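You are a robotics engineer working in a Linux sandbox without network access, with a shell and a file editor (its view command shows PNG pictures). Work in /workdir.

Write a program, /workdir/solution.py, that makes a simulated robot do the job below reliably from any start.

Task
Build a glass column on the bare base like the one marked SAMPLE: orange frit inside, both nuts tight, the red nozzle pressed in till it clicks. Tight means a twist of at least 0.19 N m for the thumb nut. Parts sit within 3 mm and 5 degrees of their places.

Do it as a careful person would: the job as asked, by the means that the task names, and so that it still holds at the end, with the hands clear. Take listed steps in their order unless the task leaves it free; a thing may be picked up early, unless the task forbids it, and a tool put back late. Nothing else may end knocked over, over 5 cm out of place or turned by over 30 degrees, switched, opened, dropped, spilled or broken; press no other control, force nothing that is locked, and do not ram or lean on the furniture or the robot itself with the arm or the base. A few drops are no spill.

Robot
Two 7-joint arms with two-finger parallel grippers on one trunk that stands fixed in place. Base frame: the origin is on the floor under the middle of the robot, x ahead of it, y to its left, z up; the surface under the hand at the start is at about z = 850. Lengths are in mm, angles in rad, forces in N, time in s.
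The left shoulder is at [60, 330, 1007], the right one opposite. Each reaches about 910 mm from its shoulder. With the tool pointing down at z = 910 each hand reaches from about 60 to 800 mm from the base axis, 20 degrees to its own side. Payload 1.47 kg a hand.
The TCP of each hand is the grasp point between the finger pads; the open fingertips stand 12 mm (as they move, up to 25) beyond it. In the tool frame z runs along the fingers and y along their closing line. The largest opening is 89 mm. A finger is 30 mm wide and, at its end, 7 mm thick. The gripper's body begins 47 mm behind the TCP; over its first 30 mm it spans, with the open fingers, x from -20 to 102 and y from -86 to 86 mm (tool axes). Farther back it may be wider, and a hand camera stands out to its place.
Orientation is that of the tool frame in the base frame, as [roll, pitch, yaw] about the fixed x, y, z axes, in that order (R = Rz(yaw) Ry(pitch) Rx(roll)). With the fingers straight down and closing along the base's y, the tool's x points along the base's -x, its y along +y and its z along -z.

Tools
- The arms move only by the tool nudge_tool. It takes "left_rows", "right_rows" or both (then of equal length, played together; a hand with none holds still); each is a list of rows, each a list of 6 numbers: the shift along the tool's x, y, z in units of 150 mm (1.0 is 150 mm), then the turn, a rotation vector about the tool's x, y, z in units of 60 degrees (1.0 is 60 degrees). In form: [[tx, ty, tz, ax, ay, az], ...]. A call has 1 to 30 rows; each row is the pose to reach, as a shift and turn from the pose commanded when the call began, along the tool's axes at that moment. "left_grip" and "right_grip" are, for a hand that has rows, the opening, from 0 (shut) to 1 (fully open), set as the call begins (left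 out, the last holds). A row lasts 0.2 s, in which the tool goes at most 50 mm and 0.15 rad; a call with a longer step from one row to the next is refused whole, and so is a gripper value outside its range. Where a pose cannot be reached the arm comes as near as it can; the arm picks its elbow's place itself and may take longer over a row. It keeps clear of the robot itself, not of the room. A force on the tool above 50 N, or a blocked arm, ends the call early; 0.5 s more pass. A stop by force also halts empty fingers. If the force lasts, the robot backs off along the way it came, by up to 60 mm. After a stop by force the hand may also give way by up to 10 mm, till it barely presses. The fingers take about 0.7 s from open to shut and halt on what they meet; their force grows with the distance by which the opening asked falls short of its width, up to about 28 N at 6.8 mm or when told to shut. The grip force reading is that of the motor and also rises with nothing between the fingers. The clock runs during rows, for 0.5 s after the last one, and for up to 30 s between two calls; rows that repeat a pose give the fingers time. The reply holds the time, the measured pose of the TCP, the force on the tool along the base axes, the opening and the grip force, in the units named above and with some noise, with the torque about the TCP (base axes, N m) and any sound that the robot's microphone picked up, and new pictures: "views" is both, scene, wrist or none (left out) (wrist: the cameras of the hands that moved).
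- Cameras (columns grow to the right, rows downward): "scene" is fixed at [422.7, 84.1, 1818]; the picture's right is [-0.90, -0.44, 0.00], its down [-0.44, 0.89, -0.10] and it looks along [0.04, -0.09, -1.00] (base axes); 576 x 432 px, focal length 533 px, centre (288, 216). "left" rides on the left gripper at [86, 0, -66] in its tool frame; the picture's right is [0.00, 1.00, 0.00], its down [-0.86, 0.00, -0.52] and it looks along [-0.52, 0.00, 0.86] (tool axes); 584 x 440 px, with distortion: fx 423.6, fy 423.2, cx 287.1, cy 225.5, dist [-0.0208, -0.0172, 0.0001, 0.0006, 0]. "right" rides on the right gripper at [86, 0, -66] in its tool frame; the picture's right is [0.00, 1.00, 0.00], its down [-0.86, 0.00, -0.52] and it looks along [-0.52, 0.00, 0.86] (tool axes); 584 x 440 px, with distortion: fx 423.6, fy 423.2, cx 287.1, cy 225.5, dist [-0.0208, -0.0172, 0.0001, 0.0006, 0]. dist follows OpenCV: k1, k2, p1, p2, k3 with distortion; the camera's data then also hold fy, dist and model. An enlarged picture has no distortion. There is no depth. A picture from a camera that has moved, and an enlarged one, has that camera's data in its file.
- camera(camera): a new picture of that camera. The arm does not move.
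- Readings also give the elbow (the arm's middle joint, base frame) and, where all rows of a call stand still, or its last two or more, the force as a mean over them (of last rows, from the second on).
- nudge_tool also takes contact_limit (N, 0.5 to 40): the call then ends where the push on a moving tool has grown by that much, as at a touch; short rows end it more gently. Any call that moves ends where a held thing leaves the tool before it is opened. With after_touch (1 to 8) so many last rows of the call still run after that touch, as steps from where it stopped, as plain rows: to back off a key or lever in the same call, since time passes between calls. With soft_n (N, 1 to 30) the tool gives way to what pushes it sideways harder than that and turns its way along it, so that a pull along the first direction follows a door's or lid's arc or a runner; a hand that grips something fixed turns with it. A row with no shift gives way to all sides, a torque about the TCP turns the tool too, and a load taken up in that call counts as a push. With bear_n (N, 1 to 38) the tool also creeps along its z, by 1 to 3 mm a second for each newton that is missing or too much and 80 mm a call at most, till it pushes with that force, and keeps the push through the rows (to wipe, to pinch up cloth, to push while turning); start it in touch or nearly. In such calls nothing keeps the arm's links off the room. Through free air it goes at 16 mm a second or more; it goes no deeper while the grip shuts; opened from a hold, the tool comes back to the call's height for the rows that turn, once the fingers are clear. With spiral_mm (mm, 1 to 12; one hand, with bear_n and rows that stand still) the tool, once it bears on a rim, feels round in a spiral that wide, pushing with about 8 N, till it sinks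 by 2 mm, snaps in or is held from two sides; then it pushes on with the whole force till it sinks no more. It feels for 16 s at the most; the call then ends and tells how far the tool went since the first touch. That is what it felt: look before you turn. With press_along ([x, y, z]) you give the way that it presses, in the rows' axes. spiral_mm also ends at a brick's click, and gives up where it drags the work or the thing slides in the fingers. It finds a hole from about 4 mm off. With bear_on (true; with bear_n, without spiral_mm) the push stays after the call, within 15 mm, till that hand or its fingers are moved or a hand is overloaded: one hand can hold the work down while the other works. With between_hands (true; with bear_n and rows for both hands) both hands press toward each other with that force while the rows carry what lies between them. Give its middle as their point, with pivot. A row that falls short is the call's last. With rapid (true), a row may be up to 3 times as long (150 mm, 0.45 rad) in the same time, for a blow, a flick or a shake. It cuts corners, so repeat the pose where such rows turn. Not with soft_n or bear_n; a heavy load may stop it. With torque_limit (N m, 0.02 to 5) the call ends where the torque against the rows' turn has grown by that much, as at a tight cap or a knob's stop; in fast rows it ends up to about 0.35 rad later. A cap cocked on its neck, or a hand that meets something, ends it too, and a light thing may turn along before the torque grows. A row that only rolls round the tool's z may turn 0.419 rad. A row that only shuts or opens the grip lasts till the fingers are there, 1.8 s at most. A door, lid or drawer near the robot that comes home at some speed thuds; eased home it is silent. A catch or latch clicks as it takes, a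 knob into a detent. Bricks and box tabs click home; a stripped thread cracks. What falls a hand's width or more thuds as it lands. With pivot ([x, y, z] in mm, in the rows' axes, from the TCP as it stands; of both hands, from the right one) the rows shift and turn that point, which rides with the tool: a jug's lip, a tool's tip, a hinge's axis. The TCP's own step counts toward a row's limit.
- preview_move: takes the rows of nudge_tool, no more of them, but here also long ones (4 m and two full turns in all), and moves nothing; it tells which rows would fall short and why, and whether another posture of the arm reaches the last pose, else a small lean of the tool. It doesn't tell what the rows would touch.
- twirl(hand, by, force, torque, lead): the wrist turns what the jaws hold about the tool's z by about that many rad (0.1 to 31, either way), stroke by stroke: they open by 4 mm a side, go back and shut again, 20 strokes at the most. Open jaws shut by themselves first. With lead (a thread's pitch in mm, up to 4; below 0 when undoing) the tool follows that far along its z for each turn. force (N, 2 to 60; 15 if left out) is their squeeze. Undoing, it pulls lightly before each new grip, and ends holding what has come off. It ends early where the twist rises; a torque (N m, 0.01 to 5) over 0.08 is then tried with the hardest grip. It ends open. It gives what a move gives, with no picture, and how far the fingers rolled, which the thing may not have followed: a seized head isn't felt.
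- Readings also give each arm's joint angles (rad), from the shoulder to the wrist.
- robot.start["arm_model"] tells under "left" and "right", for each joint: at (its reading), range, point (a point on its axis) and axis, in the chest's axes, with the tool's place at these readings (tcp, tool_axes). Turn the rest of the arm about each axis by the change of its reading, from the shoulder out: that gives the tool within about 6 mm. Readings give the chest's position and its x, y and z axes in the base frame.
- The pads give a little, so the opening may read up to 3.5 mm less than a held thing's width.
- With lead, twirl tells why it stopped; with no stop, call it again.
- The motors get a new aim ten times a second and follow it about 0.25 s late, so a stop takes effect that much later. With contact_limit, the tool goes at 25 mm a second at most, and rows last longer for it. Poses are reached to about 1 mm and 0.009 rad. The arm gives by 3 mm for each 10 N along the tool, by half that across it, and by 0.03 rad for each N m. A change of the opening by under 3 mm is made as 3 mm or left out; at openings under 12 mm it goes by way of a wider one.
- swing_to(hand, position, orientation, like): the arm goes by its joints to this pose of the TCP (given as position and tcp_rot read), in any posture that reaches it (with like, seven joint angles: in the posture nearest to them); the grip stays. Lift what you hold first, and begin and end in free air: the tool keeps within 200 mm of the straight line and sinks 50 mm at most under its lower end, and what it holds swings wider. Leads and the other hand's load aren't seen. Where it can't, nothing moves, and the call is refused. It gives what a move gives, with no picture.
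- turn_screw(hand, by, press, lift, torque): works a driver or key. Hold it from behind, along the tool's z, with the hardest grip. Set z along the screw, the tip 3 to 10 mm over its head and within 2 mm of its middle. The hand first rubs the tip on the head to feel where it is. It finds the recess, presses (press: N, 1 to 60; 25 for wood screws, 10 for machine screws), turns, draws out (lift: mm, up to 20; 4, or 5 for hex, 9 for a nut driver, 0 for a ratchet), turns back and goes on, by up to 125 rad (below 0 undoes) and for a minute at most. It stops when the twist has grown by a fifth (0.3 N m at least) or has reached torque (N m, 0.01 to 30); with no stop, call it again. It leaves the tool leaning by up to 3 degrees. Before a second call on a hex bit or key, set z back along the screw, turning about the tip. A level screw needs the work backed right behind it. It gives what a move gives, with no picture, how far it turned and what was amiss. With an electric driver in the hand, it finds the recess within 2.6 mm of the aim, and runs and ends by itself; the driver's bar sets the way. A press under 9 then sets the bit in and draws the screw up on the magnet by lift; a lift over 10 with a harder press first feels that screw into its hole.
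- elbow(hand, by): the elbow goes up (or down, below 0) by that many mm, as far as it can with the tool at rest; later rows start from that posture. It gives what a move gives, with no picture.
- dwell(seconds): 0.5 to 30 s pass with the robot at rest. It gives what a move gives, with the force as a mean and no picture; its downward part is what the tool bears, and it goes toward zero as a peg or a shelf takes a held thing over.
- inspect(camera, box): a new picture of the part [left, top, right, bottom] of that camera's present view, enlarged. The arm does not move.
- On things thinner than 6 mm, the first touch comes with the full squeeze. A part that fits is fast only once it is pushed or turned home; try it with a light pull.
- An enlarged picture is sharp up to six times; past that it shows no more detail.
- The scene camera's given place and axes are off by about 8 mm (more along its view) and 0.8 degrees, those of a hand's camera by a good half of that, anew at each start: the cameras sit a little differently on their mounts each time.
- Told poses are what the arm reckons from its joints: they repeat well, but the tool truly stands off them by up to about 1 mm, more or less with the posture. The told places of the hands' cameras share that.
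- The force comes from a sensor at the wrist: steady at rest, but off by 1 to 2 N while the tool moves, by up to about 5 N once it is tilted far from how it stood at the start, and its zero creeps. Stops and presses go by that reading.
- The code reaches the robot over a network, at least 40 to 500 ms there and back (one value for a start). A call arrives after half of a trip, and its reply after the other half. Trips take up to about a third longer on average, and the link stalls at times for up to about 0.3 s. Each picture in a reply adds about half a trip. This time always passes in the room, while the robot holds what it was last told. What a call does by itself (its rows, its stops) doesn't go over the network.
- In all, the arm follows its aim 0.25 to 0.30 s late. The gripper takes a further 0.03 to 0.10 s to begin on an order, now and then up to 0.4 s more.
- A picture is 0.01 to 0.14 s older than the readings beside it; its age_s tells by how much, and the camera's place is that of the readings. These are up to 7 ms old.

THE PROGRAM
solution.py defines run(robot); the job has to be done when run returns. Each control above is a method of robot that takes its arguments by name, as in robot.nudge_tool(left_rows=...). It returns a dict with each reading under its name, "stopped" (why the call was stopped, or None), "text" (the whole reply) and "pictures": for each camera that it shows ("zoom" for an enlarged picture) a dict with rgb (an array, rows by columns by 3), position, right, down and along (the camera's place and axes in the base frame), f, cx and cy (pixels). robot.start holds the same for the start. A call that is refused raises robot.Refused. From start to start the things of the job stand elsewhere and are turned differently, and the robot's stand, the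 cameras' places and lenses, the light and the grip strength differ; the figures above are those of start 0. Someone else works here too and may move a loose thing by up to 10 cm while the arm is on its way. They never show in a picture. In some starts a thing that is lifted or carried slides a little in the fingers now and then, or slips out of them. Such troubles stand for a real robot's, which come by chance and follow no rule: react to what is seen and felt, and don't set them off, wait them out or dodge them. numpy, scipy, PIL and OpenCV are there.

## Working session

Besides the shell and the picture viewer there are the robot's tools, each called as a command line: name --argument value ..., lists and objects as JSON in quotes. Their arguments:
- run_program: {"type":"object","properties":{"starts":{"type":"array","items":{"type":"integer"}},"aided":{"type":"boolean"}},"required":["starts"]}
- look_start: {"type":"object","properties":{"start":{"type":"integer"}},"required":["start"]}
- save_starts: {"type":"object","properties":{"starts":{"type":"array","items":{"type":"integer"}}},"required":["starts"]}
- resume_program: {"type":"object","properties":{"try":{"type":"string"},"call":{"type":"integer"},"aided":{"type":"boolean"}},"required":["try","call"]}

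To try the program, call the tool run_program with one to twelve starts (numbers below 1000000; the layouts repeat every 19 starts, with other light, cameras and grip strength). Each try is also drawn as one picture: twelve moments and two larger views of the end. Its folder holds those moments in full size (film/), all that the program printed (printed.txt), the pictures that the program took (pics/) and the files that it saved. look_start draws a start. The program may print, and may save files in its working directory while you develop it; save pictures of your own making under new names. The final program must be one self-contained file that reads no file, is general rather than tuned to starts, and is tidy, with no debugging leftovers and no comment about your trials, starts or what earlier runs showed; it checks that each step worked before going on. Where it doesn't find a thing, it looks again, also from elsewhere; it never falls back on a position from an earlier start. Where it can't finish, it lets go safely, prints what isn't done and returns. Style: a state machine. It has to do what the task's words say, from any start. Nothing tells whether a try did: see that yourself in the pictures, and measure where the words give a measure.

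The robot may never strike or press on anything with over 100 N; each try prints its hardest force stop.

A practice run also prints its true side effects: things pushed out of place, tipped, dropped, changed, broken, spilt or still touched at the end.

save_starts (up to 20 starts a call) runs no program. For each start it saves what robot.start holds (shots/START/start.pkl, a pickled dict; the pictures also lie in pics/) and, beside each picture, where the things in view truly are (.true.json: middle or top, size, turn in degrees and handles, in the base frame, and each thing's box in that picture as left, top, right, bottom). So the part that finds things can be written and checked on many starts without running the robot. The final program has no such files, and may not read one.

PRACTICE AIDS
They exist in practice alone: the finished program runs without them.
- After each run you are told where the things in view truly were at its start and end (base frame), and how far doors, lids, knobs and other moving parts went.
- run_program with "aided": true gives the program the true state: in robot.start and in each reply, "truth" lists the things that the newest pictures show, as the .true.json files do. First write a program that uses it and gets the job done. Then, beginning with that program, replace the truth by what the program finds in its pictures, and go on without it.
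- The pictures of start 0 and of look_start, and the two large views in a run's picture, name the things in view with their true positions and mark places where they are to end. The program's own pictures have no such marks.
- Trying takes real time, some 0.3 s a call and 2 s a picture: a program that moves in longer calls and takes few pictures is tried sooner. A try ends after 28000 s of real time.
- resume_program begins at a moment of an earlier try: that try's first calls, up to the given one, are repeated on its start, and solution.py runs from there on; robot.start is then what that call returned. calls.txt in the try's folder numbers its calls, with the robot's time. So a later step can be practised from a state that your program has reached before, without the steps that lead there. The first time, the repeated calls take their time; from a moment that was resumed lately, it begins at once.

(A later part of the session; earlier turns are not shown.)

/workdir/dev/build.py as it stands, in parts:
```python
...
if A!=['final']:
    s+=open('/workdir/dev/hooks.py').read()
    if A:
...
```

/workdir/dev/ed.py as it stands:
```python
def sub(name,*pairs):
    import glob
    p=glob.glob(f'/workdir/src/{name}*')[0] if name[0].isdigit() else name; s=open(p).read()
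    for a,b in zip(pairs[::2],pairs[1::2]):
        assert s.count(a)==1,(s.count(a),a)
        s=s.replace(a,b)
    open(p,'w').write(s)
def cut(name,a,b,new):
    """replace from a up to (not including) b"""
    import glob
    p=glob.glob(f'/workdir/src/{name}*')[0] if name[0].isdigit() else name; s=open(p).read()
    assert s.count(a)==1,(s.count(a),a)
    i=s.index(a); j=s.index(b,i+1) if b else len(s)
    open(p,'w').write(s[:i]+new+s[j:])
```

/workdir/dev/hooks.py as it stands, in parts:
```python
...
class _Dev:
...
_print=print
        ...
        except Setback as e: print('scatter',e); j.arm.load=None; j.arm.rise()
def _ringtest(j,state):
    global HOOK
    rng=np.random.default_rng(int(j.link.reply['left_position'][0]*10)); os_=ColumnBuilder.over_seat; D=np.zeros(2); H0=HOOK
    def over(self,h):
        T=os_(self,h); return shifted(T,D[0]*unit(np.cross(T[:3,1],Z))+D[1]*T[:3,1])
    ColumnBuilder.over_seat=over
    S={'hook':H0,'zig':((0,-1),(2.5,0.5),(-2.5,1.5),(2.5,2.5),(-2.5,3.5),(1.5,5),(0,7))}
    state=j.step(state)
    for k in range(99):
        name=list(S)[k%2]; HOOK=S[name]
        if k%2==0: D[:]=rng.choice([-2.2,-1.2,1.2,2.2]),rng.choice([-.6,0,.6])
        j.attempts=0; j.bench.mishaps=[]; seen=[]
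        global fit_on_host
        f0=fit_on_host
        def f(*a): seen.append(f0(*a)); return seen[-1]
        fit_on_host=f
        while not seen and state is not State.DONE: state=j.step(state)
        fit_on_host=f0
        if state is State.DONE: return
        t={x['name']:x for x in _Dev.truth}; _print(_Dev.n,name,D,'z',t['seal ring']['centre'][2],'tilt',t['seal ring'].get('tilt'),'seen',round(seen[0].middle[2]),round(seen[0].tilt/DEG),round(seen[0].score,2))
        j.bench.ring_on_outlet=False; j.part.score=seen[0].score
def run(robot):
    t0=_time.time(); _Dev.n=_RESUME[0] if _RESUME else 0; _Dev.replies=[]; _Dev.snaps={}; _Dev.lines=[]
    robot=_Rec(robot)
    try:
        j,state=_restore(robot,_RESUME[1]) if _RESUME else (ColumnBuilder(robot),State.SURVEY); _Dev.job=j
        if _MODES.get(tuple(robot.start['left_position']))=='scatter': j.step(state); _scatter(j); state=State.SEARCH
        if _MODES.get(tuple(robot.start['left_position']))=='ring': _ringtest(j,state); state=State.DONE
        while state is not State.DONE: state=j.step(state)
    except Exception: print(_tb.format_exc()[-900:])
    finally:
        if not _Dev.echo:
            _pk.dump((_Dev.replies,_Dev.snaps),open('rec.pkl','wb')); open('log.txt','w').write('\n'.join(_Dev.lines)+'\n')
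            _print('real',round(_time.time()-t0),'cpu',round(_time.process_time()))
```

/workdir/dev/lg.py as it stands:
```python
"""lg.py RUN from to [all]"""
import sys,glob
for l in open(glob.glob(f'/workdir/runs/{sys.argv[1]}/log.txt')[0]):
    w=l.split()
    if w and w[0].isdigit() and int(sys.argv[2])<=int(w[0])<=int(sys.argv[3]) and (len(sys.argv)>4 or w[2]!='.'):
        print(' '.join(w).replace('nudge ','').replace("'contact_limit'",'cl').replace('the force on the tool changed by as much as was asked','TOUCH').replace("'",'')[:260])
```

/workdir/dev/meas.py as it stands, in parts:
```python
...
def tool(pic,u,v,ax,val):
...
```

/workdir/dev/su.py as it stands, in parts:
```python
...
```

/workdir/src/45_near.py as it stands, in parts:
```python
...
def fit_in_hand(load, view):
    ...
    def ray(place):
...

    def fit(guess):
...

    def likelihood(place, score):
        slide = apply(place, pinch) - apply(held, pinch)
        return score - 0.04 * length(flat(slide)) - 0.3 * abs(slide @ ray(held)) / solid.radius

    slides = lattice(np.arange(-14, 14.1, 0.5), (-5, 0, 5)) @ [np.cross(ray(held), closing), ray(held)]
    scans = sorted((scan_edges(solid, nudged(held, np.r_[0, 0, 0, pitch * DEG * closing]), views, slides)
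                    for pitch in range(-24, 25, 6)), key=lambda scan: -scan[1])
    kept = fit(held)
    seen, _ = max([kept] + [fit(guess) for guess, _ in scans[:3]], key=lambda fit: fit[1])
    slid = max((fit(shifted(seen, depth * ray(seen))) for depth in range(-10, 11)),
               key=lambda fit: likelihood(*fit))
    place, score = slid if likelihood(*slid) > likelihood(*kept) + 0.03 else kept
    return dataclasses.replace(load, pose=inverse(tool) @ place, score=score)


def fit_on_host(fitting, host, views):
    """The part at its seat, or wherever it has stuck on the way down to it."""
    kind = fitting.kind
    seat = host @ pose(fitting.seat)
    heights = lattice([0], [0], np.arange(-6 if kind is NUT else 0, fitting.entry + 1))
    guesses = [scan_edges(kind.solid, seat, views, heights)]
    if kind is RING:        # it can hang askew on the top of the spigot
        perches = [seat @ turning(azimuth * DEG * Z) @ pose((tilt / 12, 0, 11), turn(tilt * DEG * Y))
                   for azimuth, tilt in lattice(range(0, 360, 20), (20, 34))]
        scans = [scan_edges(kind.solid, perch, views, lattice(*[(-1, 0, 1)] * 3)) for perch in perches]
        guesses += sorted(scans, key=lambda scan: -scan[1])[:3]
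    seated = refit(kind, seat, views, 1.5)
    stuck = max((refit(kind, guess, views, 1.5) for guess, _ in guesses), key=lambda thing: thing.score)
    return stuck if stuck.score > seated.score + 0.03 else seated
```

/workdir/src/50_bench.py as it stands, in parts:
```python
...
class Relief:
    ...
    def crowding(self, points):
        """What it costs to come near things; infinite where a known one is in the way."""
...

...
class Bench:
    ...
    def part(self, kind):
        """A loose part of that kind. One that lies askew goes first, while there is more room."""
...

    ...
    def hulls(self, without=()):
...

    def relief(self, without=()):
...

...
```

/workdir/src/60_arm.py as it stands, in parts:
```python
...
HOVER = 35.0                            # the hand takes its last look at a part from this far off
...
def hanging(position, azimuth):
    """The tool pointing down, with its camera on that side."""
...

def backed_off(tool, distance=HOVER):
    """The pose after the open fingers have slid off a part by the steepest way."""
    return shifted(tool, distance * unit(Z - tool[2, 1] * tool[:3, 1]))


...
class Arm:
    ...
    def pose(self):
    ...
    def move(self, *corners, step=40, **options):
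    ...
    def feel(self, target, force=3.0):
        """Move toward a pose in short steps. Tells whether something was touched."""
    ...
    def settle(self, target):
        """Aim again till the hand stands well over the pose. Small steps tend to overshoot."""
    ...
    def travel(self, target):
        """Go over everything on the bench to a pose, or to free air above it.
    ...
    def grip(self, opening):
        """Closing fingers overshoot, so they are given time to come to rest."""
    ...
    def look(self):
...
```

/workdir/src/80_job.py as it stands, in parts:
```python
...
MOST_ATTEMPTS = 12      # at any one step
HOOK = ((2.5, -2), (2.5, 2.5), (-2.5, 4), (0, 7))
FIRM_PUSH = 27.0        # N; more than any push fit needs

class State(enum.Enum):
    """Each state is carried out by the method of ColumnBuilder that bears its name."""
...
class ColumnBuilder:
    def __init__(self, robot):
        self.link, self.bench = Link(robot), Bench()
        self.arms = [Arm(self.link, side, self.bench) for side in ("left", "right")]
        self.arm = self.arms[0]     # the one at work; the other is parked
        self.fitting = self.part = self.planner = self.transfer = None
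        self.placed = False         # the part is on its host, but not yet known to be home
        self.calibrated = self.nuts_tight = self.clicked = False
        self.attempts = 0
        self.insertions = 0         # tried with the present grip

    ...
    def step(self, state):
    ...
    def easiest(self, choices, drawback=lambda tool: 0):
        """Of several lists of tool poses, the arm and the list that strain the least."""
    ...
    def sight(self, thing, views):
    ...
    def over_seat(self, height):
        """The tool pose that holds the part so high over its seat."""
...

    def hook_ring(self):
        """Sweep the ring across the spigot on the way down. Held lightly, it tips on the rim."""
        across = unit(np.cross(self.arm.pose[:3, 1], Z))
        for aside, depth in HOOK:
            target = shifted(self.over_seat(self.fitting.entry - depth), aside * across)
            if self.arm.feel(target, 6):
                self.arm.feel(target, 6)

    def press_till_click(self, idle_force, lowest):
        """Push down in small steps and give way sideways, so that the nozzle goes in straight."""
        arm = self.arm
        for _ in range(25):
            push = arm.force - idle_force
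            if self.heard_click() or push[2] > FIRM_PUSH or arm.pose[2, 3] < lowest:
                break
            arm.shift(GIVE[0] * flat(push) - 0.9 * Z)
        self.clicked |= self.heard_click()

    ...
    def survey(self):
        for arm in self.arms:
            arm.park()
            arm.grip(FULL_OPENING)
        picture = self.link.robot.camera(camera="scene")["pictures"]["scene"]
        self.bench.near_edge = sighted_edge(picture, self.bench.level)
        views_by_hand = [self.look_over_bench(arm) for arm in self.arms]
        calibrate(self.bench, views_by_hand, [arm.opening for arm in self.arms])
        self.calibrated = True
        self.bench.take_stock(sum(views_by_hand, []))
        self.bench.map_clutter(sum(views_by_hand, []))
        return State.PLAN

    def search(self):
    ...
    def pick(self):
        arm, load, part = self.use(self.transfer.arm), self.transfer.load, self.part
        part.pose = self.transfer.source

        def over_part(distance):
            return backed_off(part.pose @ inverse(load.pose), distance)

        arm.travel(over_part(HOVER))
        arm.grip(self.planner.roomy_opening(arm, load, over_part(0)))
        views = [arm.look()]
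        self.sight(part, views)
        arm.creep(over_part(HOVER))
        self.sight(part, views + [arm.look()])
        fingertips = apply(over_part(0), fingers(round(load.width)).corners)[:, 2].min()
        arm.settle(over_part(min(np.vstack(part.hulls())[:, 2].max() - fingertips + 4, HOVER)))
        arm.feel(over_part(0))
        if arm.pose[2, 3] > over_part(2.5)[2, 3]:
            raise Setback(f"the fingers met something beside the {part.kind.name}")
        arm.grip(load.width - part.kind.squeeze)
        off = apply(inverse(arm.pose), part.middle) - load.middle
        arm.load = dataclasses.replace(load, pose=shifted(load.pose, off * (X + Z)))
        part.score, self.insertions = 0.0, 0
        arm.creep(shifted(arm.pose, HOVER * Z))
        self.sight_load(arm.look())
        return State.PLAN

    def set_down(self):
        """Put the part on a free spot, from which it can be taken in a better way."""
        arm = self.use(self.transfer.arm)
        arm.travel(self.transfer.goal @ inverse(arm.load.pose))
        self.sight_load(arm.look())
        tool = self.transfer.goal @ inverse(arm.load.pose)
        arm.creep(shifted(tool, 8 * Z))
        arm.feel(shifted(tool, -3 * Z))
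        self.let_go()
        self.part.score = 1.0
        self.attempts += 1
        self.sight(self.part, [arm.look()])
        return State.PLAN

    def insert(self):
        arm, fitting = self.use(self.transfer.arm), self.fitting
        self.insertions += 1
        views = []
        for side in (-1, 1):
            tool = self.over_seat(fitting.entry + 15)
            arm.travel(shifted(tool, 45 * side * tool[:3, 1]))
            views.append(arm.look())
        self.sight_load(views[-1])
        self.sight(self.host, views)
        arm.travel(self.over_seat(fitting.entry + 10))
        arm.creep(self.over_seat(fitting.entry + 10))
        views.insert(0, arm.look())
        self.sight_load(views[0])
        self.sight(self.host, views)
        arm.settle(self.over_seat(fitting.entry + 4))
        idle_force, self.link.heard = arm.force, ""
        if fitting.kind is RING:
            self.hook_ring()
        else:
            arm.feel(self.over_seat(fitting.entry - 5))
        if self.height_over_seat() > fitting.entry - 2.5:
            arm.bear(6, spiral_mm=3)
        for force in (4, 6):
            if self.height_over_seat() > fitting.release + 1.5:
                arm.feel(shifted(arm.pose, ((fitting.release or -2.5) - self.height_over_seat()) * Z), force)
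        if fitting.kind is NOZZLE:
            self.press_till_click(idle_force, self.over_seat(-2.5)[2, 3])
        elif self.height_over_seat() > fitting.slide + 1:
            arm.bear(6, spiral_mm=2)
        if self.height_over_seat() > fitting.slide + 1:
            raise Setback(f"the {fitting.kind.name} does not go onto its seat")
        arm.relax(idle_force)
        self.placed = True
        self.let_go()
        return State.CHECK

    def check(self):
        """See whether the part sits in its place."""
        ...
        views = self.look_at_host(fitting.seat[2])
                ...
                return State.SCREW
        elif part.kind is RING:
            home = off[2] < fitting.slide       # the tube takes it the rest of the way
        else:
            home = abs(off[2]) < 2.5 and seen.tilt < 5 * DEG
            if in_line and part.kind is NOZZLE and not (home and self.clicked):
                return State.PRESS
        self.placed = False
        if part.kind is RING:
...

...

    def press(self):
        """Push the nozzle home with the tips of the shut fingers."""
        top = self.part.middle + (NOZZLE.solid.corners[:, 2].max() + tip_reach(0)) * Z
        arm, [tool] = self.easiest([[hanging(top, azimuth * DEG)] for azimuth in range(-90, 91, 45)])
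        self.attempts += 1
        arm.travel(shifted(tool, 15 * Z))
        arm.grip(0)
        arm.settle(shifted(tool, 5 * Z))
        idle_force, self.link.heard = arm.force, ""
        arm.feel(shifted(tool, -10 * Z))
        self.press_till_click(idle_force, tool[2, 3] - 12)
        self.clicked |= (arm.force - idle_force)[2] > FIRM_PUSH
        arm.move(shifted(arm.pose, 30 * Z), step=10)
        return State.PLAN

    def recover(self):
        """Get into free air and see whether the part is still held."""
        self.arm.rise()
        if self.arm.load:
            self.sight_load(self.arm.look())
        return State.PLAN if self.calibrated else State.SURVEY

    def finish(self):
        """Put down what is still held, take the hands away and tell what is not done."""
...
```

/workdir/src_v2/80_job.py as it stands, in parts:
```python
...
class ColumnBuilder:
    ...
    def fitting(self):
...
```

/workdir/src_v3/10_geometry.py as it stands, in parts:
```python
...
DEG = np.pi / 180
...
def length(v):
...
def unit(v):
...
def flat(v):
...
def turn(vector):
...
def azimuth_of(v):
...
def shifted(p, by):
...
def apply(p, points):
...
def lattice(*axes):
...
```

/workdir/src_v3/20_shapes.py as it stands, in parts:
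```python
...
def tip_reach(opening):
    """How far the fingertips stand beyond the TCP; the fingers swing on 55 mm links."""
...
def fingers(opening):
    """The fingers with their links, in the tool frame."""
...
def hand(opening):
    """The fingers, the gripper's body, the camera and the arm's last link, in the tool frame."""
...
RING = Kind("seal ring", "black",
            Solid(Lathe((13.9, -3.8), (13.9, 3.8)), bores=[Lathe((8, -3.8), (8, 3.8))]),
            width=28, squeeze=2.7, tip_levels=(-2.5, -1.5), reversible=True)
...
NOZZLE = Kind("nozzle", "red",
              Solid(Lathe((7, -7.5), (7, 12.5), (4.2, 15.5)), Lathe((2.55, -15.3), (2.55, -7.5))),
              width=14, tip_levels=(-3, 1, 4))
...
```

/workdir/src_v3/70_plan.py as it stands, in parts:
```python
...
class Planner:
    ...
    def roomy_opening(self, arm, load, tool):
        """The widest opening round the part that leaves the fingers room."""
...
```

View /workdir/v/a.png

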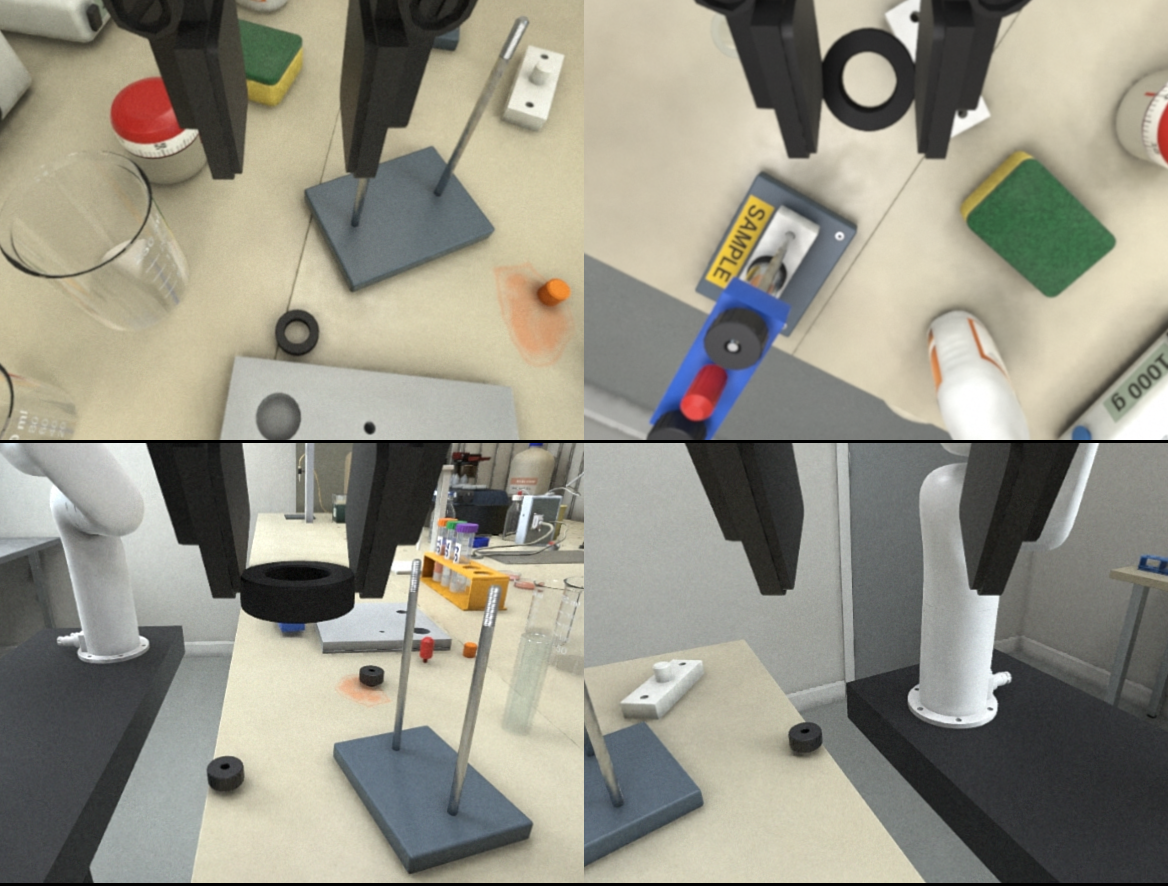

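```bash
cd /workdir; cat > /tmp/e.py <<'E'
import sys; sys.path.insert(0,'/workdir/dev')
from ed import *
sub('60','''def backed_off(''','''def overlooking(tool, place):
    """The tool set upright over a place, so that its camera sees it past the fingers."""
    return hanging(place + HOVER * Z, azimuth_of(tool[:3, 1]) + np.pi / 2)


def backed_off(''')
sub('45','''    kept = fit(held)
''','''    place, score = fit(held)
    sideways = ray(place) * (10, 10, 1)
    kept = shifted(place, -ray(place) * (slide(place) @ sideways) / (ray(place) @ sideways)), score
''','''    def likelihood(place, score):
        slide = apply(place, pinch) - apply(held, pinch)
        return score - 0.04 * length(flat(slide)) - 0.3 * abs(slide @ ray(held)) / solid.radius
''','''    def slide(place):
        return apply(place, pinch) - apply(held, pinch)

    def likelihood(place, score):
        return (score - 0.04 * length(flat(slide(place)))
                - 0.3 * abs(slide(place) @ ray(held)) / solid.radius)
''',
'''pose((tilt / 12, 0, 11), turn(tilt * DEG * Y))
                   for azimuth, tilt in lattice(range(0, 360, 20), (20, 34))]''','''pose((tilt / 10, 0, 11), turn(tilt * DEG * Y))
                   for azimuth, tilt in lattice(range(0, 360, 15), range(13, 60, 9))]''')
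cut('80','    def hook_ring','    def press_till_click','')
cut('80','    def press(self)','    def recover','''    def press(self):
        """Push a part home with the fingertips: shut on the nozzle, astride the spigot on the ring."""
        kind, seat = self.part.kind, self.bench.seat(self.fitting)
        opening = 19 if kind is RING else 0
        top = apply(seat, kind.solid.corners[:, 2].max() * Z)
        proud = np.vstack(self.part.hulls())[:, 2].max() - top[2]
        others = self.bench.relief(without=[self.host, self.part])
        self.pressed = True
        arm, [tool] = self.easiest(
            [[hanging(top + tip_reach(opening) * Z, azimuth * DEG)] for azimuth in range(0, 360, 30)],
            lambda tool: others.crowding(apply(tool, hand(opening).skin)))
        arm.travel(tool)
        arm.grip(opening)
        arm.settle(shifted(tool, (proud + 5) * Z))
        idle_force, self.link.heard = arm.force, ""
        arm.feel(shifted(tool, -2 * Z), 6)
        if kind is NOZZLE:
            self.press_till_click(idle_force, tool[2, 3] - 5)
            self.clicked |= (arm.force - idle_force)[2] > FIRM_PUSH
        arm.move(shifted(arm.pose, 30 * Z), step=10)
        return State.PLAN

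''')
sub('80','''HOOK = ((2.5, -2), (2.5, 2.5), (-2.5, 4), (0, 7))
''','',
'''        if fitting.kind is RING:
            self.hook_ring()
        else:
            arm.feel(self.over_seat(fitting.entry - 5))
''','''        arm.feel(self.over_seat(fitting.entry - 5))
''',
'''        arm.travel(over_part(HOVER))
        arm.grip(self.planner.roomy_opening(arm, load, over_part(0)))
        views = [arm.look()]
        self.sight(part, views)
''','''        arm.travel(overlooking(over_part(0), part.middle))
        arm.grip(self.planner.roomy_opening(arm, load, over_part(0)))
        views = [arm.look()]
        self.sight(part, views)
        arm.travel(over_part(HOVER))
''',
'''            tool = self.over_seat(fitting.entry + 15)
''','''            tool = overlooking(self.over_seat(0), self.bench.seat(fitting)[:3, 3] + fitting.entry * Z)
''',
'''        self.sight(self.part, [arm.look()])
        return State.PLAN
''','''        return State.PLAN
''',
'''        self.placed = True
''','''        self.placed, self.pressed = True, False
''',
'''        self.calibrated = self.nuts_tight = self.clicked = False
''','''        self.calibrated = self.nuts_tight = self.pressed = self.clicked = False
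''',
'''        elif part.kind is RING:
            home = off[2] < fitting.slide       # the tube takes it the rest of the way
        else:
            home = abs(off[2]) < 2.5 and seen.tilt < 5 * DEG
            if in_line and part.kind is NOZZLE and not (home and self.clicked):
                return State.PRESS
''','''        elif part.kind is RING:     # on the column, the tube takes it the rest of the way
            in_line &= seen.tilt < 27 * DEG
            home = off[2] < 4 or self.host is bench.base
        else:
            home = abs(off[2]) < 2.5 and seen.tilt < 5 * DEG and (self.clicked or part.kind is not NOZZLE)
        if part.kind in (RING, NOZZLE) and in_line and not (home or self.pressed):
            return State.PRESS
''')
cut('/workdir/dev/hooks.py','def _ringtest','def run(robot)','''def _ringtest(j,state):
    rng=np.random.default_rng(int(j.link.reply['left_position'][0]*10)); os_=ColumnBuilder.over_seat; D=np.zeros(2)
    def over(self,h):
        T=os_(self,h); return shifted(T,D[0]*unit(np.cross(T[:3,1],Z))+D[1]*T[:3,1])
    ColumnBuilder.over_seat=over
    state=j.step(state)
    for k in range(99):
        sq=(3.4,4.3,5.5)[k%3]; object.__setattr__(RING,'squeeze',sq)
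        if k%3==0: D0=rng.choice([-1.5,1.5])*(k>0),rng.choice([-.5,0,.5])*(k>0)
        j.attempts=0; j.bench.mishaps=[]; D[:]=D0; out=[]
        while not j.bench.ring_on_outlet:
            if state is State.DONE: return
            was=state; state=j.step(state)
            if was is State.PICK: out.append(f'w{j.arm.opening}')
            if was is State.CHECK:
                D[:]=0; t={x['name']:x for x in _Dev.truth}.get('seal ring',{}); out.append(f"z{t.get('centre',[0]*3)[2]:.0f}/{t.get('tilt')}")
            if was in (State.PRESS,State.SEARCH,State.SET_DOWN): out.append(was.name)
        _print(_Dev.n,sq,np.array(D0),*out)
        j.bench.ring_on_outlet=False; j.part.score=1; j.part.pose=j.bench.seat(j.fitting)
        while True:
            if state is State.DONE: return
            j.insertions=2; was=state; state=j.step(state)
            if was is State.SET_DOWN and state is State.PLAN: break
''')
E
python3 /tmp/e.py; python3 dev/build.py ring=1,3,4,6,7 cap=1400
```

```text
(no output)
```

run_program --starts '[1,3,4,6,7]' --aided true

```text
start 1: the program ran to its end; ended at 1400 s after 665 calls; force stops 0; side effects: gc seal is still touched; picture: runs/030_start1/film.png
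truly, at the start (base frame, mm): column base middle [624.0, -186.0, 927.0], turned -90.0 degrees; outlet block middle [476.0, -353.0, 866.0], turned -134.0 degrees; seal ring middle [704.0, -87.0, 854.0], turned -81.0 degrees; column tube middle [492.0, -227.0, 892.0], turned -32.0 degrees; frit middle [495.0, -99.0, 858.0], turned -178.0 degrees; inlet block middle [716.0, 19.0, 862.0], turned -92.0 degrees; thumb nut middle [585.0, -40.0, 858.0], turned -14.0 degrees; thumb nut middle [434.0, -64.0, 858.0], turned -133.0 degrees; inlet nozzle middle [528.0, -112.0, 865.0], turned 175.0 degrees; column parts board middle [600.0, 115.0, 858.0], turned -90.0 degrees; lab cleaner bottle trigger middle [793.0, -345.0, 1030.0], turned to -0.0 degrees (shut 0.0, open 20.0); sponge middle [800.0, -240.0, 866.0]; lab cleaner bottle middle [820.0, -360.0, 962.0], turned -30.0 degrees
truly, at the end (base frame, mm): column base middle [624.0, -186.0, 927.0], turned -90.0 degrees; outlet block middle [482.0, -353.0, 866.0], turned -124.0 degrees; seal ring middle [484.0, -354.0, 883.0], turned 83.0 degrees; column tube middle [492.0, -227.0, 892.0], turned -32.0 degrees; frit middle [495.0, -99.0, 858.0], turned -178.0 degrees; inlet block middle [716.0, 19.0, 862.0], turned -92.0 degrees; thumb nut middle [585.0, -40.0, 858.0], turned -14.0 degrees; thumb nut middle [434.0, -64.0, 858.0], turned -133.0 degrees; inlet nozzle middle [528.0, -112.0, 865.0], turned 175.0 degrees; lab cleaner bottle trigger middle [793.0, -345.0, 1030.0], turned to -0.0 degrees (shut 0.0, open 20.0); sponge middle [800.0, -240.0, 866.0]; lab cleaner bottle middle [820.0, -360.0, 962.0], turned -30.0 degrees; dial middle [830.0, -130.0, 898.0], turned to 0.0 degrees (shut 0.0, open 355.0); kitchen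 timer middle [830.0, -130.0, 867.0], turned -90.0 degrees
truly, parts that move: lab cleaner bottle trigger turns from 0 (shut) to 20 (open) degrees: -0 at the start, -0 to -0 on the way, -0 at the end; dial turns from 0 (shut) to 355 (open) degrees: 0 at the start, 0 to 0 on the way, 0 at the end; balance switch turns from 0 (shut) to 24 (open) degrees: -0 at the start, -0 to -0 on the way, -0 at the end; heater dial turns from 0 (shut) to 140 (open) degrees: 0 at the start, 0 to 0 on the way, 0 at the end
94 3.4 [ 0. -0.] w24.9 z870/0
168 4.3 [ 0. -0.] w25.5 z881/16 PRESS z870/0
241 5.5 [ 0. -0.] w24.9 z877/8 PRESS z870/0
345 3.4 [-1.5  0. ] w25.5 z882/29 w27.9 z870/0
504 4.3 [-1.5  0. ] w25.5 z881/48 SEARCH z881/48 w26.0 z870/0
611 5.5 [-1.5  0. ] w25.3 z881/36 w26.8 z870/0
[666] CAP
real 1495 cpu 84

start 3: the program ran to its end; ended at 1402 s after 667 calls; force stops 0; side effects: none; picture: runs/030_start3/film.png
truly, at the start (base frame, mm): column base middle [495.0, -111.0, 927.0], turned -144.0 degrees; outlet block middle [391.0, -271.0, 866.0], turned -103.0 degrees; seal ring middle [544.0, -10.0, 854.0], turned 58.0 degrees; column tube middle [377.0, 217.0, 892.0], turned 143.0 degrees; frit middle [387.0, -73.0, 858.0], turned -52.0 degrees; inlet block middle [314.0, -43.0, 862.0], turned 29.0 degrees; thumb nut middle [552.0, 218.0, 858.0], turned -156.0 degrees; thumb nut middle [346.0, 73.0, 858.0], turned 45.0 degrees; inlet nozzle middle [503.0, -220.0, 865.0], turned 53.0 degrees; column parts board middle [487.0, 84.0, 858.0], turned -83.0 degrees; tube cap middle [650.0, 300.0, 964.0], turned 175.0 degrees; beaker middle [660.0, -20.0, 898.0], turned -90.0 degrees; beaker middle [680.0, 80.0, 886.0], turned -90.0 degrees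; tube cap middle [650.0, 342.0, 964.0], turned 175.0 degrees; sample tube middle [650.0, 300.0, 910.0], turned 175.0 degrees; tube rack middle [650.0, 300.0, 877.0], turned -90.0 degrees
truly, at the end (base frame, mm): column base middle [495.0, -111.0, 927.0], turned -144.0 degrees; outlet block middle [397.0, -255.0, 866.0], turned -91.0 degrees; seal ring middle [399.0, -255.0, 881.0], turned 121.0 degrees; column tube middle [377.0, 217.0, 892.0], turned 143.0 degrees; frit middle [387.0, -73.0, 858.0], turned -52.0 degrees; inlet block middle [314.0, -43.0, 862.0], turned 29.0 degrees; thumb nut middle [552.0, 218.0, 858.0], turned -156.0 degrees; thumb nut middle [346.0, 73.0, 858.0], turned 45.0 degrees; inlet nozzle middle [503.0, -220.0, 865.0], turned 53.0 degrees; lab cleaner bottle trigger middle [643.0, -345.0, 1030.0], turned to -0.0 degrees (shut 0.0, open 20.0); lab cleaner bottle middle [670.0, -360.0, 962.0], turned -30.0 degrees; sponge middle [650.0, -240.0, 866.0]; dial middle [680.0, -130.0, 898.0], turned to 0.0 degrees (shut 0.0, open 355.0); kitchen timer middle [680.0, -130.0, 867.0], turned -90.0 degrees; beaker middle [660.0, -20.0, 898.0], turned -90.0 degrees; column parts board middle [487.0, 84.0, 858.0], turned -83.0 degrees
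truly, parts that move: dial turns from 0 (shut) to 355 (open) degrees: 0 at the start, 0 to 0 on the way, 0 at the end; lab cleaner bottle trigger turns from 0 (shut) to 20 (open) degrees: -0 at the start, -0 to -0 on the way, -0 at the end; balance switch turns from 0 (shut) to 24 (open) degrees: -0 at the start, -0 to -0 on the way, -0 at the end
94 3.4 [-0. -0.] w26.0 z870/0
157 4.3 [-0. -0.] w24.4 z870/0
265 5.5 [-0. -0.] w42.4 SEARCH w23.9 z870/0
338 3.4 [-1.5  0.5] w25.2 z880/13 PRESS z870/0
406 4.3 [-1.5  0.5] w24.7 z878/9 PRESS z870/0
503 5.5 [-1.5  0.5] w24.7 z881/21 w26.5 z870/0
569 3.4 [-1.5  0. ] w26.0 z881/18 PRESS z870/0
[668] CAP
real 1532 cpu 89

start 4: the program ran to its end; ended at 1401 s after 722 calls; force stops 0; side effects: gc seal is still touched; picture: runs/030_start4/film.png
truly, at the start (base frame, mm): column base middle [411.0, 57.0, 927.0], turned -92.0 degrees; outlet block middle [626.0, -132.0, 866.0], turned -30.0 degrees; seal ring middle [415.0, -48.0, 854.0], turned -75.0 degrees; column tube middle [527.0, -180.0, 892.0], turned -38.0 degrees; frit middle [568.0, 61.0, 858.0], turned -54.0 degrees; inlet block middle [470.0, 270.0, 862.0], turned -164.0 degrees; thumb nut middle [603.0, -44.0, 858.0], turned 36.0 degrees; thumb nut middle [635.0, 26.0, 858.0], turned 28.0 degrees; inlet nozzle middle [434.0, 210.0, 865.0], turned -139.0 degrees; column parts board middle [550.0, 165.0, 858.0], turned -90.0 degrees; tube cap middle [750.0, 350.0, 964.0], turned 175.0 degrees; tube cap middle [750.0, 392.0, 964.0], turned 175.0 degrees; sample tube middle [750.0, 350.0, 910.0], turned 175.0 degrees
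truly, at the end (base frame, mm): column base middle [411.0, 57.0, 927.0], turned -92.0 degrees; outlet block middle [625.0, -126.0, 866.0], turned -23.0 degrees; seal ring middle [480.0, -104.0, 854.0], turned -65.0 degrees; column tube middle [527.0, -180.0, 892.0], turned -38.0 degrees; frit middle [568.0, 61.0, 858.0], turned -54.0 degrees; inlet block middle [470.0, 270.0, 862.0], turned -164.0 degrees; thumb nut middle [603.0, -44.0, 858.0], turned 36.0 degrees; thumb nut middle [635.0, 26.0, 858.0], turned 28.0 degrees; inlet nozzle middle [434.0, 210.0, 865.0], turned -139.0 degrees; column parts board middle [550.0, 165.0, 858.0], turned -90.0 degrees; sponge middle [750.0, -190.0, 866.0]; kitchen timer middle [780.0, -80.0, 867.0], turned -90.0 degrees; dial middle [780.0, -80.0, 898.0], turned to 0.0 degrees (shut 0.0, open 355.0); beaker middle [760.0, 30.0, 898.0], turned -90.0 degrees; lab cleaner bottle middle [770.0, -310.0, 962.0], turned -30.0 degrees; beaker middle [780.0, 130.0, 886.0], turned -90.0 degrees
truly, parts that move: dial turns from 0 (shut) to 355 (open) degrees: 0 at the start, 0 to 0 on the way, 0 at the end; heater dial turns from 0 (shut) to 140 (open) degrees: 0 at the start, 0 to 0 on the way, 0 at the end; lab cleaner bottle trigger turns from 0 (shut) to 20 (open) degrees: -0 at the start, -0 to -0 on the way, -0 at the end; balance switch turns from 0 (shut) to 24 (open) degrees: -0 at the start, -0 to -0 on the way, -0 at the end; base cupboard door turns from 0 (shut) to 105 (open) degrees: 0 at the start, 0 to 0 on the way, 0 at the end
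94 3.4 [-0. -0.] w26.0 z870/0
173 4.3 [-0. -0.] w25.5 z879/11 PRESS z870/0
234 5.5 [-0. -0.] w24.9 z870/0
302 3.4 [-1.5 -0.5] w25.5 z870/0
378 4.3 [-1.5 -0.5] w24.9 z879/11 PRESS z870/0
453 5.5 [-1.5 -0.5] w24.9 z879/11 PRESS z870/0
564 3.4 [1.5 0. ] w25.5 z882/20 PRESS z879/11 w27.9 z870/0
644 4.3 [1.5 0. ] w25.5 z878/9 PRESS z870/0
704 5.5 [1.5 0. ] w24.9 z870/0
[723] CAP
real 1422 cpu 76

start 6: the program ran to its end; ended at 1406 s after 597 calls; force stops 0; side effects: gc seal is still touched; gc glass is still touched; picture: runs/030_start6/film.png
truly, at the start (base frame, mm): column base middle [496.0, -94.0, 927.0], turned 17.0 degrees; outlet block middle [682.0, -248.0, 866.0], turned 108.0 degrees; seal ring middle [719.0, -54.0, 854.0], turned 111.0 degrees; column tube middle [609.0, -167.0, 892.0], turned -161.0 degrees; frit middle [486.0, 109.0, 858.0], turned -12.0 degrees; inlet block middle [635.0, -22.0, 862.0], turned 87.0 degrees; thumb nut middle [694.0, 1.0, 858.0], turned -132.0 degrees; thumb nut middle [708.0, 217.0, 858.0], turned 103.0 degrees; inlet nozzle middle [481.0, 162.0, 865.0], turned 84.0 degrees; column parts board middle [600.0, 115.0, 858.0], turned -90.0 degrees
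truly, at the end (base frame, mm): column base middle [496.0, -94.0, 927.0], turned 17.0 degrees; outlet block middle [682.0, -244.0, 866.0], turned 121.0 degrees; seal ring middle [682.0, -242.0, 890.0], turned 121.0 degrees; column tube middle [607.0, -167.0, 893.0], turned -162.0 degrees; frit middle [486.0, 109.0, 858.0], turned -12.0 degrees; inlet block middle [635.0, -22.0, 862.0], turned 87.0 degrees; thumb nut middle [694.0, 1.0, 858.0], turned -132.0 degrees; thumb nut middle [708.0, 217.0, 858.0], turned 103.0 degrees; inlet nozzle middle [481.0, 162.0, 865.0], turned 84.0 degrees; sponge middle [800.0, -240.0, 866.0]; dial middle [830.0, -130.0, 898.0], turned to 0.0 degrees (shut 0.0, open 355.0); kitchen timer middle [830.0, -130.0, 867.0], turned -90.0 degrees; lab cleaner bottle middle [820.0, -360.0, 962.0], turned -30.0 degrees; beaker middle [810.0, -20.0, 898.0], turned -90.0 degrees; beaker middle [830.0, 80.0, 886.0], turned -90.0 degrees; column parts board middle [600.0, 115.0, 858.0], turned -90.0 degrees
truly, parts that move: dial turns from 0 (shut) to 355 (open) degrees: 0 at the start, 0 to 0 on the way, 0 at the end; lab cleaner bottle trigger turns from 0 (shut) to 20 (open) degrees: -0 at the start, -0 to -0 on the way, -0 at the end; heater switch turns from 0 (shut) to 24 (open) degrees: -0 at the start, -0 to -0 on the way, -0 at the end; vortex speed dial turns from 0 (shut) to 120 (open) degrees: 0 at the start, 0 to 0 on the way, 0 at the end; balance switch turns from 0 (shut) to 24 (open) degrees: -0 at the start, -0 to -0 on the way, -0 at the end; tare key slides from 0 (shut) to 3 (open) mm: -0 at the start, -0 to -0 on the way, -0 at the end; base cupboard door turns from 0 (shut) to 105 (open) degrees: 0 at the start, 0 to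 0 on the way, 0 at the end; heater dial turns from 0 (shut) to 140 (open) degrees: 0 at the start, 0 to 0 on the way, 0 at the end
96 3.4 [-0.  0.] w26.0 z870/0
218 4.3 [-0.  0.] w25.2 z870/0
281 5.5 [-0.  0.] w24.8 z870/0
401 3.4 [-1.5  0. ] w25.6 z870/0 SEARCH z870/0
541 4.3 [-1.5  0. ] w25.2 z879/13 SEARCH z879/13 PRESS z870/0
[598] CAP
real 1474 cpu 119

start 7: the program ran to its end; ended at 1401 s after 664 calls; force stops 0; side effects: gc seal on the floor; picture: runs/030_start7/film.png
truly, at the start (base frame, mm): column base middle [625.0, -105.0, 927.0], turned -82.0 degrees; outlet block middle [447.0, -355.0, 866.0], turned 76.0 degrees; seal ring middle [431.0, 7.0, 854.0], turned 15.0 degrees; column tube middle [477.0, -94.0, 892.0], turned -49.0 degrees; frit middle [715.0, -112.0, 858.0], turned -162.0 degrees; inlet block middle [481.0, -182.0, 862.0], turned -115.0 degrees; thumb nut middle [702.0, 186.0, 858.0], turned -129.0 degrees; thumb nut middle [543.0, -270.0, 858.0], turned 89.0 degrees; inlet nozzle middle [495.0, 9.0, 865.0], turned -30.0 degrees; column parts board middle [600.0, 115.0, 858.0], turned -90.0 degrees
truly, at the end (base frame, mm): column base middle [625.0, -105.0, 927.0], turned -82.0 degrees; outlet block middle [446.0, -356.0, 866.0], turned 77.0 degrees; column tube middle [477.0, -94.0, 892.0], turned -49.0 degrees; frit middle [715.0, -112.0, 858.0], turned -162.0 degrees; inlet block middle [481.0, -182.0, 862.0], turned -115.0 degrees; thumb nut middle [702.0, 186.0, 858.0], turned -129.0 degrees; thumb nut middle [543.0, -270.0, 858.0], turned 89.0 degrees; inlet nozzle middle [495.0, 9.0, 865.0], turned -30.0 degrees; lab cleaner bottle trigger middle [793.0, -345.0, 1030.0], turned to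 -0.0 degrees (shut 0.0, open 20.0); lab cleaner bottle middle [820.0, -360.0, 962.0], turned -30.0 degrees; sponge middle [800.0, -240.0, 866.0]; dial middle [830.0, -130.0, 898.0], turned to 0.0 degrees (shut 0.0, open 355.0); kitchen timer middle [830.0, -130.0, 867.0], turned -90.0 degrees; beaker middle [810.0, -20.0, 898.0], turned -90.0 degrees
truly, parts that move: dial turns from 0 (shut) to 355 (open) degrees: 0 at the start, 0 to 0 on the way, 0 at the end; lab cleaner bottle trigger turns from 0 (shut) to 20 (open) degrees: -0 at the start, -0 to -0 on the way, -0 at the end; heater dial turns from 0 (shut) to 140 (open) degrees: 0 at the start, 0 to 0 on the way, 0 at the end; vortex speed dial turns from 0 (shut) to 120 (open) degrees: 0 at the start, 0 to 0 on the way, 0 at the end; tip drawer slides from 0 (shut) to 380 (open) mm: 0 at the start, 0 to 0 on the way, 0 at the end; pipette plunger slides from 0 (shut) to 14 (open) mm: -0 at the start, -0 to -0 on the way, -0 at the end
147 3.4 [0. 0.] w25.3 z882/21 PRESS z881/18 w27.9 z870/0
335 4.3 [0. 0.] w25.6 SEARCH w46.0 SEARCH w25.3 z870/0
[665] CAP
real 1520 cpu 200
```

```bash
cd /workdir; python3 dev/su.py '030*' | cut -c1-1100; grep -n 'hand seal\|!!\| plan' runs/030_start7/log.txt | sed 's/  */ /g' | cut -d: -f2- | awk '$1>147' | cut -c1-140 | head -40
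```

```text
start1  s: 298 CHECK: seal ring does not sit in its place | 407 CHECK: outlet block is not where it was | 465 CHECK: seal ring does not sit in its place+ | 666 ution.py", line 1360, in follow
start3  s: 187 PICK: seal ring is not where it was | 466 CHECK: seal ring does not sit in its place | 634 CHECK: outlet block is not where it was | 668 h
start4  s: 527 CHECK: seal ring does not sit in its place | 723 ^^^^^^^^^^^^^^^^^^^^^^^^^^^^^^^^^^^^^^^^^^^^^
start6  s: 112 SET_DOWN: right : held thing left tool | 113 RECOVER: seal ring is not in fingers | 345 CHECK: outlet block is not where it was+ | 598 ution.py", line 1360, in follow
start7  s: 111 CHECK: seal ring does not sit in its place | 195 INSERT: seal ring is not in fingers | 243 SEARCH: seal ring is nowhere to be seen | 253 PICK: outlet block is not where it was | 373 INSERT: right : held thing left tool | 374 RECOVER: seal ring is not in fingers | 417 SEARCH: seal ring is nowhere to be seen+ | 510 PICK: seal ring is not where it was | 558 PLAN: there is no safe way to move seal ring | 615 PICK: seal ring is not where it was | 665 ution.py", line 1360, in follow
163 332 hand seal ring [-0.2 -0. 22.1] moved [-0.1 -0. -0.3] pitch -0.4 s 0.70 err [-1.6 0.1 -2.7] ttilt 0
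163 332 plan right seal ring relay [465. 75. 853.3] 1 pitch 0 [-0.2 -0. 22.1]
169 346 hand seal ring [-0.3 -0.1 21.9] moved [-0. -0. -0.2] pitch -0.6 s 0.72 err [-1.7 -0.9 -2.9] ttilt 1
174 363 plan right seal ring direct pitch 0 [-0. 0. 22.3]
186 386 hand seal ring [ 0. -0. 22.4] moved [ 0. -0. 0.1] pitch 0.3 s 0.37 err [-1.4 -0.5 -1.7] ttilt 0
186 386 plan right seal ring direct pitch -0 [ 0. -0. 22.4]
195 404 hand seal ring [ 0.1 -0. 22.4] moved [ 0. -0. -0.] pitch 0.5 s 0.34 err [-0.4 -0.3 -1.2] ttilt 0
195 404 !! INSERT: the seal ring is not in the fingers
243 487 !! SEARCH: the seal ring is nowhere to be seen
243 487 plan right outlet block relay [465. 105. 894.5] 0 pitch 125 [15.7 -0. 23.6]
253 528 !! PICK: the outlet block is not where it was
297 611 plan right seal ring direct pitch 0 [-0. 0. 22.3]
312 658 hand seal ring [-0.2 -0. 21. ] moved [-0. -0. -0.2] pitch -0.7 s 0.43 err [-0.1 1. -1.1] ttilt 1
312 658 plan right seal ring direct pitch 1 [-0.2 -0. 21. ]
319 671 hand seal ring [-0.2 -0. 20.7] moved [-0. -0. -0.3] pitch 1.1 s 0.41 err [ 0.6 0.8 -0.4] ttilt 1
323 682 hand seal ring [-0.2 -0. 20.7] moved [ 0. 0. -0.] pitch 0.5 s 0.45 err [ 0. 0.2 -0.8] ttilt 1
335 704 plan right seal ring direct pitch 0 [-0. 0. 22.3]
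347 728 hand seal ring [-0.4 -0.1 22.2] moved [ 0. -0.1 -0.1] pitch 0.7 s 0.64 err [-1.1 0.2 -2.7] ttilt 0
347 728 plan right seal ring relay [465. 75. 853.3] 1 pitch -1 [-0.4 -0.1 22.2]
353 742 hand seal ring [-0.4 -0. 22.1] moved [-0. 0. -0.1] pitch -0.1 s 0.65 err [-1.2 -1.3 -2. ] ttilt 1
358 759 plan right seal ring direct pitch 0 [-0. 0. 22.3]
369 780 hand seal ring [ 0. -0.1 22.9] moved [ 0. -0.1 0.1] pitch -0.0 s 0.40 err [-1.1 0.5 -1.3] ttilt 1
369 780 plan right seal ring direct pitch 0 [ 0. -0.1 22.9]
373 792 !! INSERT: the right hand was stopped in row 12 (right hand): the held thing left the tool; the commanded pose is now the measured o
374 793 hand seal ring [-0.8 -0.1 20.8] moved [-0.8 0. -2. ] pitch 24.9 s 0.28 err [ -19.9 -788. 1017. ] ttilt 93
374 793 !! RECOVER: the seal ring is not in the fingers
417 868 !! SEARCH: the seal ring is nowhere to be seen
460 956 !! SEARCH: the seal ring is nowhere to be seen
506 1048 plan right seal ring direct pitch -20 [11.3 0. 23.4]
510 1074 !! PICK: the seal ring is not where it was
558 1158 !! PLAN: there is no safe way to move the seal ring
606 1258 plan left seal ring direct pitch 60 [-13.8 0. 21.9]
615 1293 !! PICK: the seal ring is not where it was
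663 1377 plan right seal ring direct pitch 75 [-12.4 0. 23.4]
665 1401 !! ution.py", line 1360, in follow
```

```bash
cd /workdir; python3 dev/lg.py 030_start6 575 600 a | grep -v swing | cut -c1-150 | head -24; python3 dev/lg.py 030_start7 96 108 a | cut -c1-150
```

```text
575 1345 . r 4 {cl: 5} p [471.5, 1.5, 915.2] F [-0.5, 0.4, -0.9] Mz 0.0 w 24.8 9.8
576 1346 . r 1 {views: wrist} p [471.6, 1.4, 914.8] F [-0.8, 0.2, -1.0] Mz 0.0 w 24.8 9.4
576 1346 hand seal ring [-11.6 0.1 23.8] moved [-0. 0.1 0.3] pitch 0.0 s 0.40 err [ 0.7 0.2 -0.3] ttilt 0
576 1346 PLAN 0
576 1346 plan right seal ring direct pitch 20 [-11.6 0.1 23.8]
576 1346 INSERT 0
577 1350 . r 12 p [471.6, 0.8, 1055.6] F [-0.5, 0.7, -0.7] Mz -0.02 w 24.8 9.3
578 1353 . r 9 p [612.9, -72.6, 1056.1] F [-0.3, 0.2, -0.9] Mz 0.02 w 24.4 8.4
580 1358 . r 11 p [712.3, -207.8, 1130.1] F [-0.6, -0.1, -0.6] Mz 0.03 w 24.4 8.9
581 1359 . r 1 p [711.0, -209.1, 1136.8] F [-0.6, 0.3, -1.0] Mz 0.02 w 24.4 8.5
583 1361 . r 1 {views: wrist} p [713.2, -206.9, 1138.1] F [-0.6, 0.3, -0.9] Mz 0.02 w 24.4 8.9
584 1364 . r 7 p [649.2, -272.8, 1127.7] F [-0.7, 0.2, -0.8] Mz 0.03 w 24.4 8.0
586 1366 . r 1 {views: wrist} p [650.9, -272.1, 1057.3] F [-0.8, 0.2, -0.5] Mz 0.03 w 24.4 8.6
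586 1366 hand seal ring [-13.1 0.2 22.2] moved [-1.5 0.1 -1.6] pitch -24.5 s 0.47 err [-0. 1.9 1.2] ttilt 20
586 1366 part outlet block [ 682.3 -239. 866.3] tilt 0.0 s 0.65 raw 0.65 err [1.3 1. 0.3] ttilt 0
587 1369 . r 6 p [674.4, -298.3, 1066.1] F [-0.4, 0.3, -1.0] Mz 0.05 w 24.4 8.4
589 1373 . r 7 p [677.4, -235.3, 1090.2] F [-0.7, 1.0, -1.1] Mz 0.04 w 24.4 8.6
591 1381 . r 14 {cl: 5} p [678.9, -235.0, 920.8] F [-0.6, 0.0, -0.9] Mz 0.08 w 24.4 9.1
592 1382 . r 1 {views: wrist} p [678.9, -235.3, 921.1] F [-0.6, 0.1, -0.9] Mz 0.07 w 24.4 9.1
592 1382 hand seal ring [-13.1 0.2 22.2] moved [ 0. -0. 0.1] pitch -0.1 s 0.39 err [-0.5 1.4 0.2] ttilt 24
592 1382 part outlet block [ 682.3 -239. 866.3] tilt 0.0 s 0.65 raw 0.65 err [1.3 1. 0.3] ttilt 0
593 1384 . r 1 {cl: 5} p [677.6, -235.2, 915.1] F [-0.7, 0.2, 1.6] Mz 0.06 w 24.4 8.7
594 1386 . r 1 {cl: 5} p [677.5, -235.2, 915.0] F [-0.7, 0.0, 2.0] Mz 0.08 w 24.4 8.8
595 1387 . r 1 {cl: 5} p [678.0, -235.7, 915.4] F [-1.5, 0.0, 2.4] Mz 0.13 w 24.4 8.8
96 204 . swing r 0 p [508.9, -317.4, 1048.0] F [0.0, -0.1, 0.3] Mz 0.0 w 88.7 0.1
97 205 . r 1 {views: wrist} p [508.8, -317.5, 1047.8] F [-0.1, -0.2, 0.3] Mz 0.01 w 88.7 0.0
97 205 part outlet block [ 446.2 -355.2 865.5] tilt 0.0 s 0.49 raw 0.49 err [ 0.2 -0.2 -0.5] ttilt 0
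97 205 check seal ring [ 447.4 -355.3 881.1] tilt 13.4 s 0.74 off [ 0.1 -1.3 11.6] err [-0.6 -0.3 -0.9] ttilt 21
97 205 PRESS 0
98 207 . swing r 0 p [446.1, -355.4, 1038.8] F [0.0, -0.1, 0.5] Mz 0.01 w 88.7 0.1
99 210 . r 4 {right_grip: 0.21} p [446.0, -355.5, 1039.5] F [0.1, -0.2, 0.3] Mz 0.0 w 19.2 0.1
100 215 . r 13 {cl: 5} p [446.9, -353.7, 919.2] F [0.1, -0.2, 0.4] Mz 0.0 w 19.2 0.1
101 216 . r 1 {cl: 5} p [446.6, -353.8, 918.9] F [0.0, 0.0, 0.2] Mz 0.01 w 19.2 0.1
102 219 . r 15 {cl: 6} p [446.4, -353.6, 909.2] F [0.1, -0.2, 0.1] Mz 0.0 w 19.2 0.1 row 9 (right hand): TOUCH
103 220 . r 4 p [446.7, -353.6, 939.9] F [0.2, -0.1, 0.1] Mz -0.01 w 19.2 0.1
103 220 PLAN 0
103 220 CHECK 0
104 223 . r 10 p [446.5, -352.4, 1051.4] F [0.2, -0.3, 0.2] Mz 0.0 w 19.2 0.0
105 225 . swing r 0 p [482.7, -358.5, 1051.2] F [0.0, -0.2, 0.3] Mz 0.0 w 19.2 0.0
106 226 . swing r 0 p [518.2, -366.5, 1052.3] F [0.1, -0.1, 0.2] Mz 0.01 w 19.2 0.1
107 228 . r 1 {right_grip: 1.0} p [518.0, -366.1, 1052.2] F [0.1, -0.2, 0.5] Mz 0.0 w 88.7 0.1
108 229 . r 1 {views: wrist} p [518.0, -366.1, 1052.2] F [0.2, -0.2, 0.1] Mz 0.0 w 88.7 0.1
```

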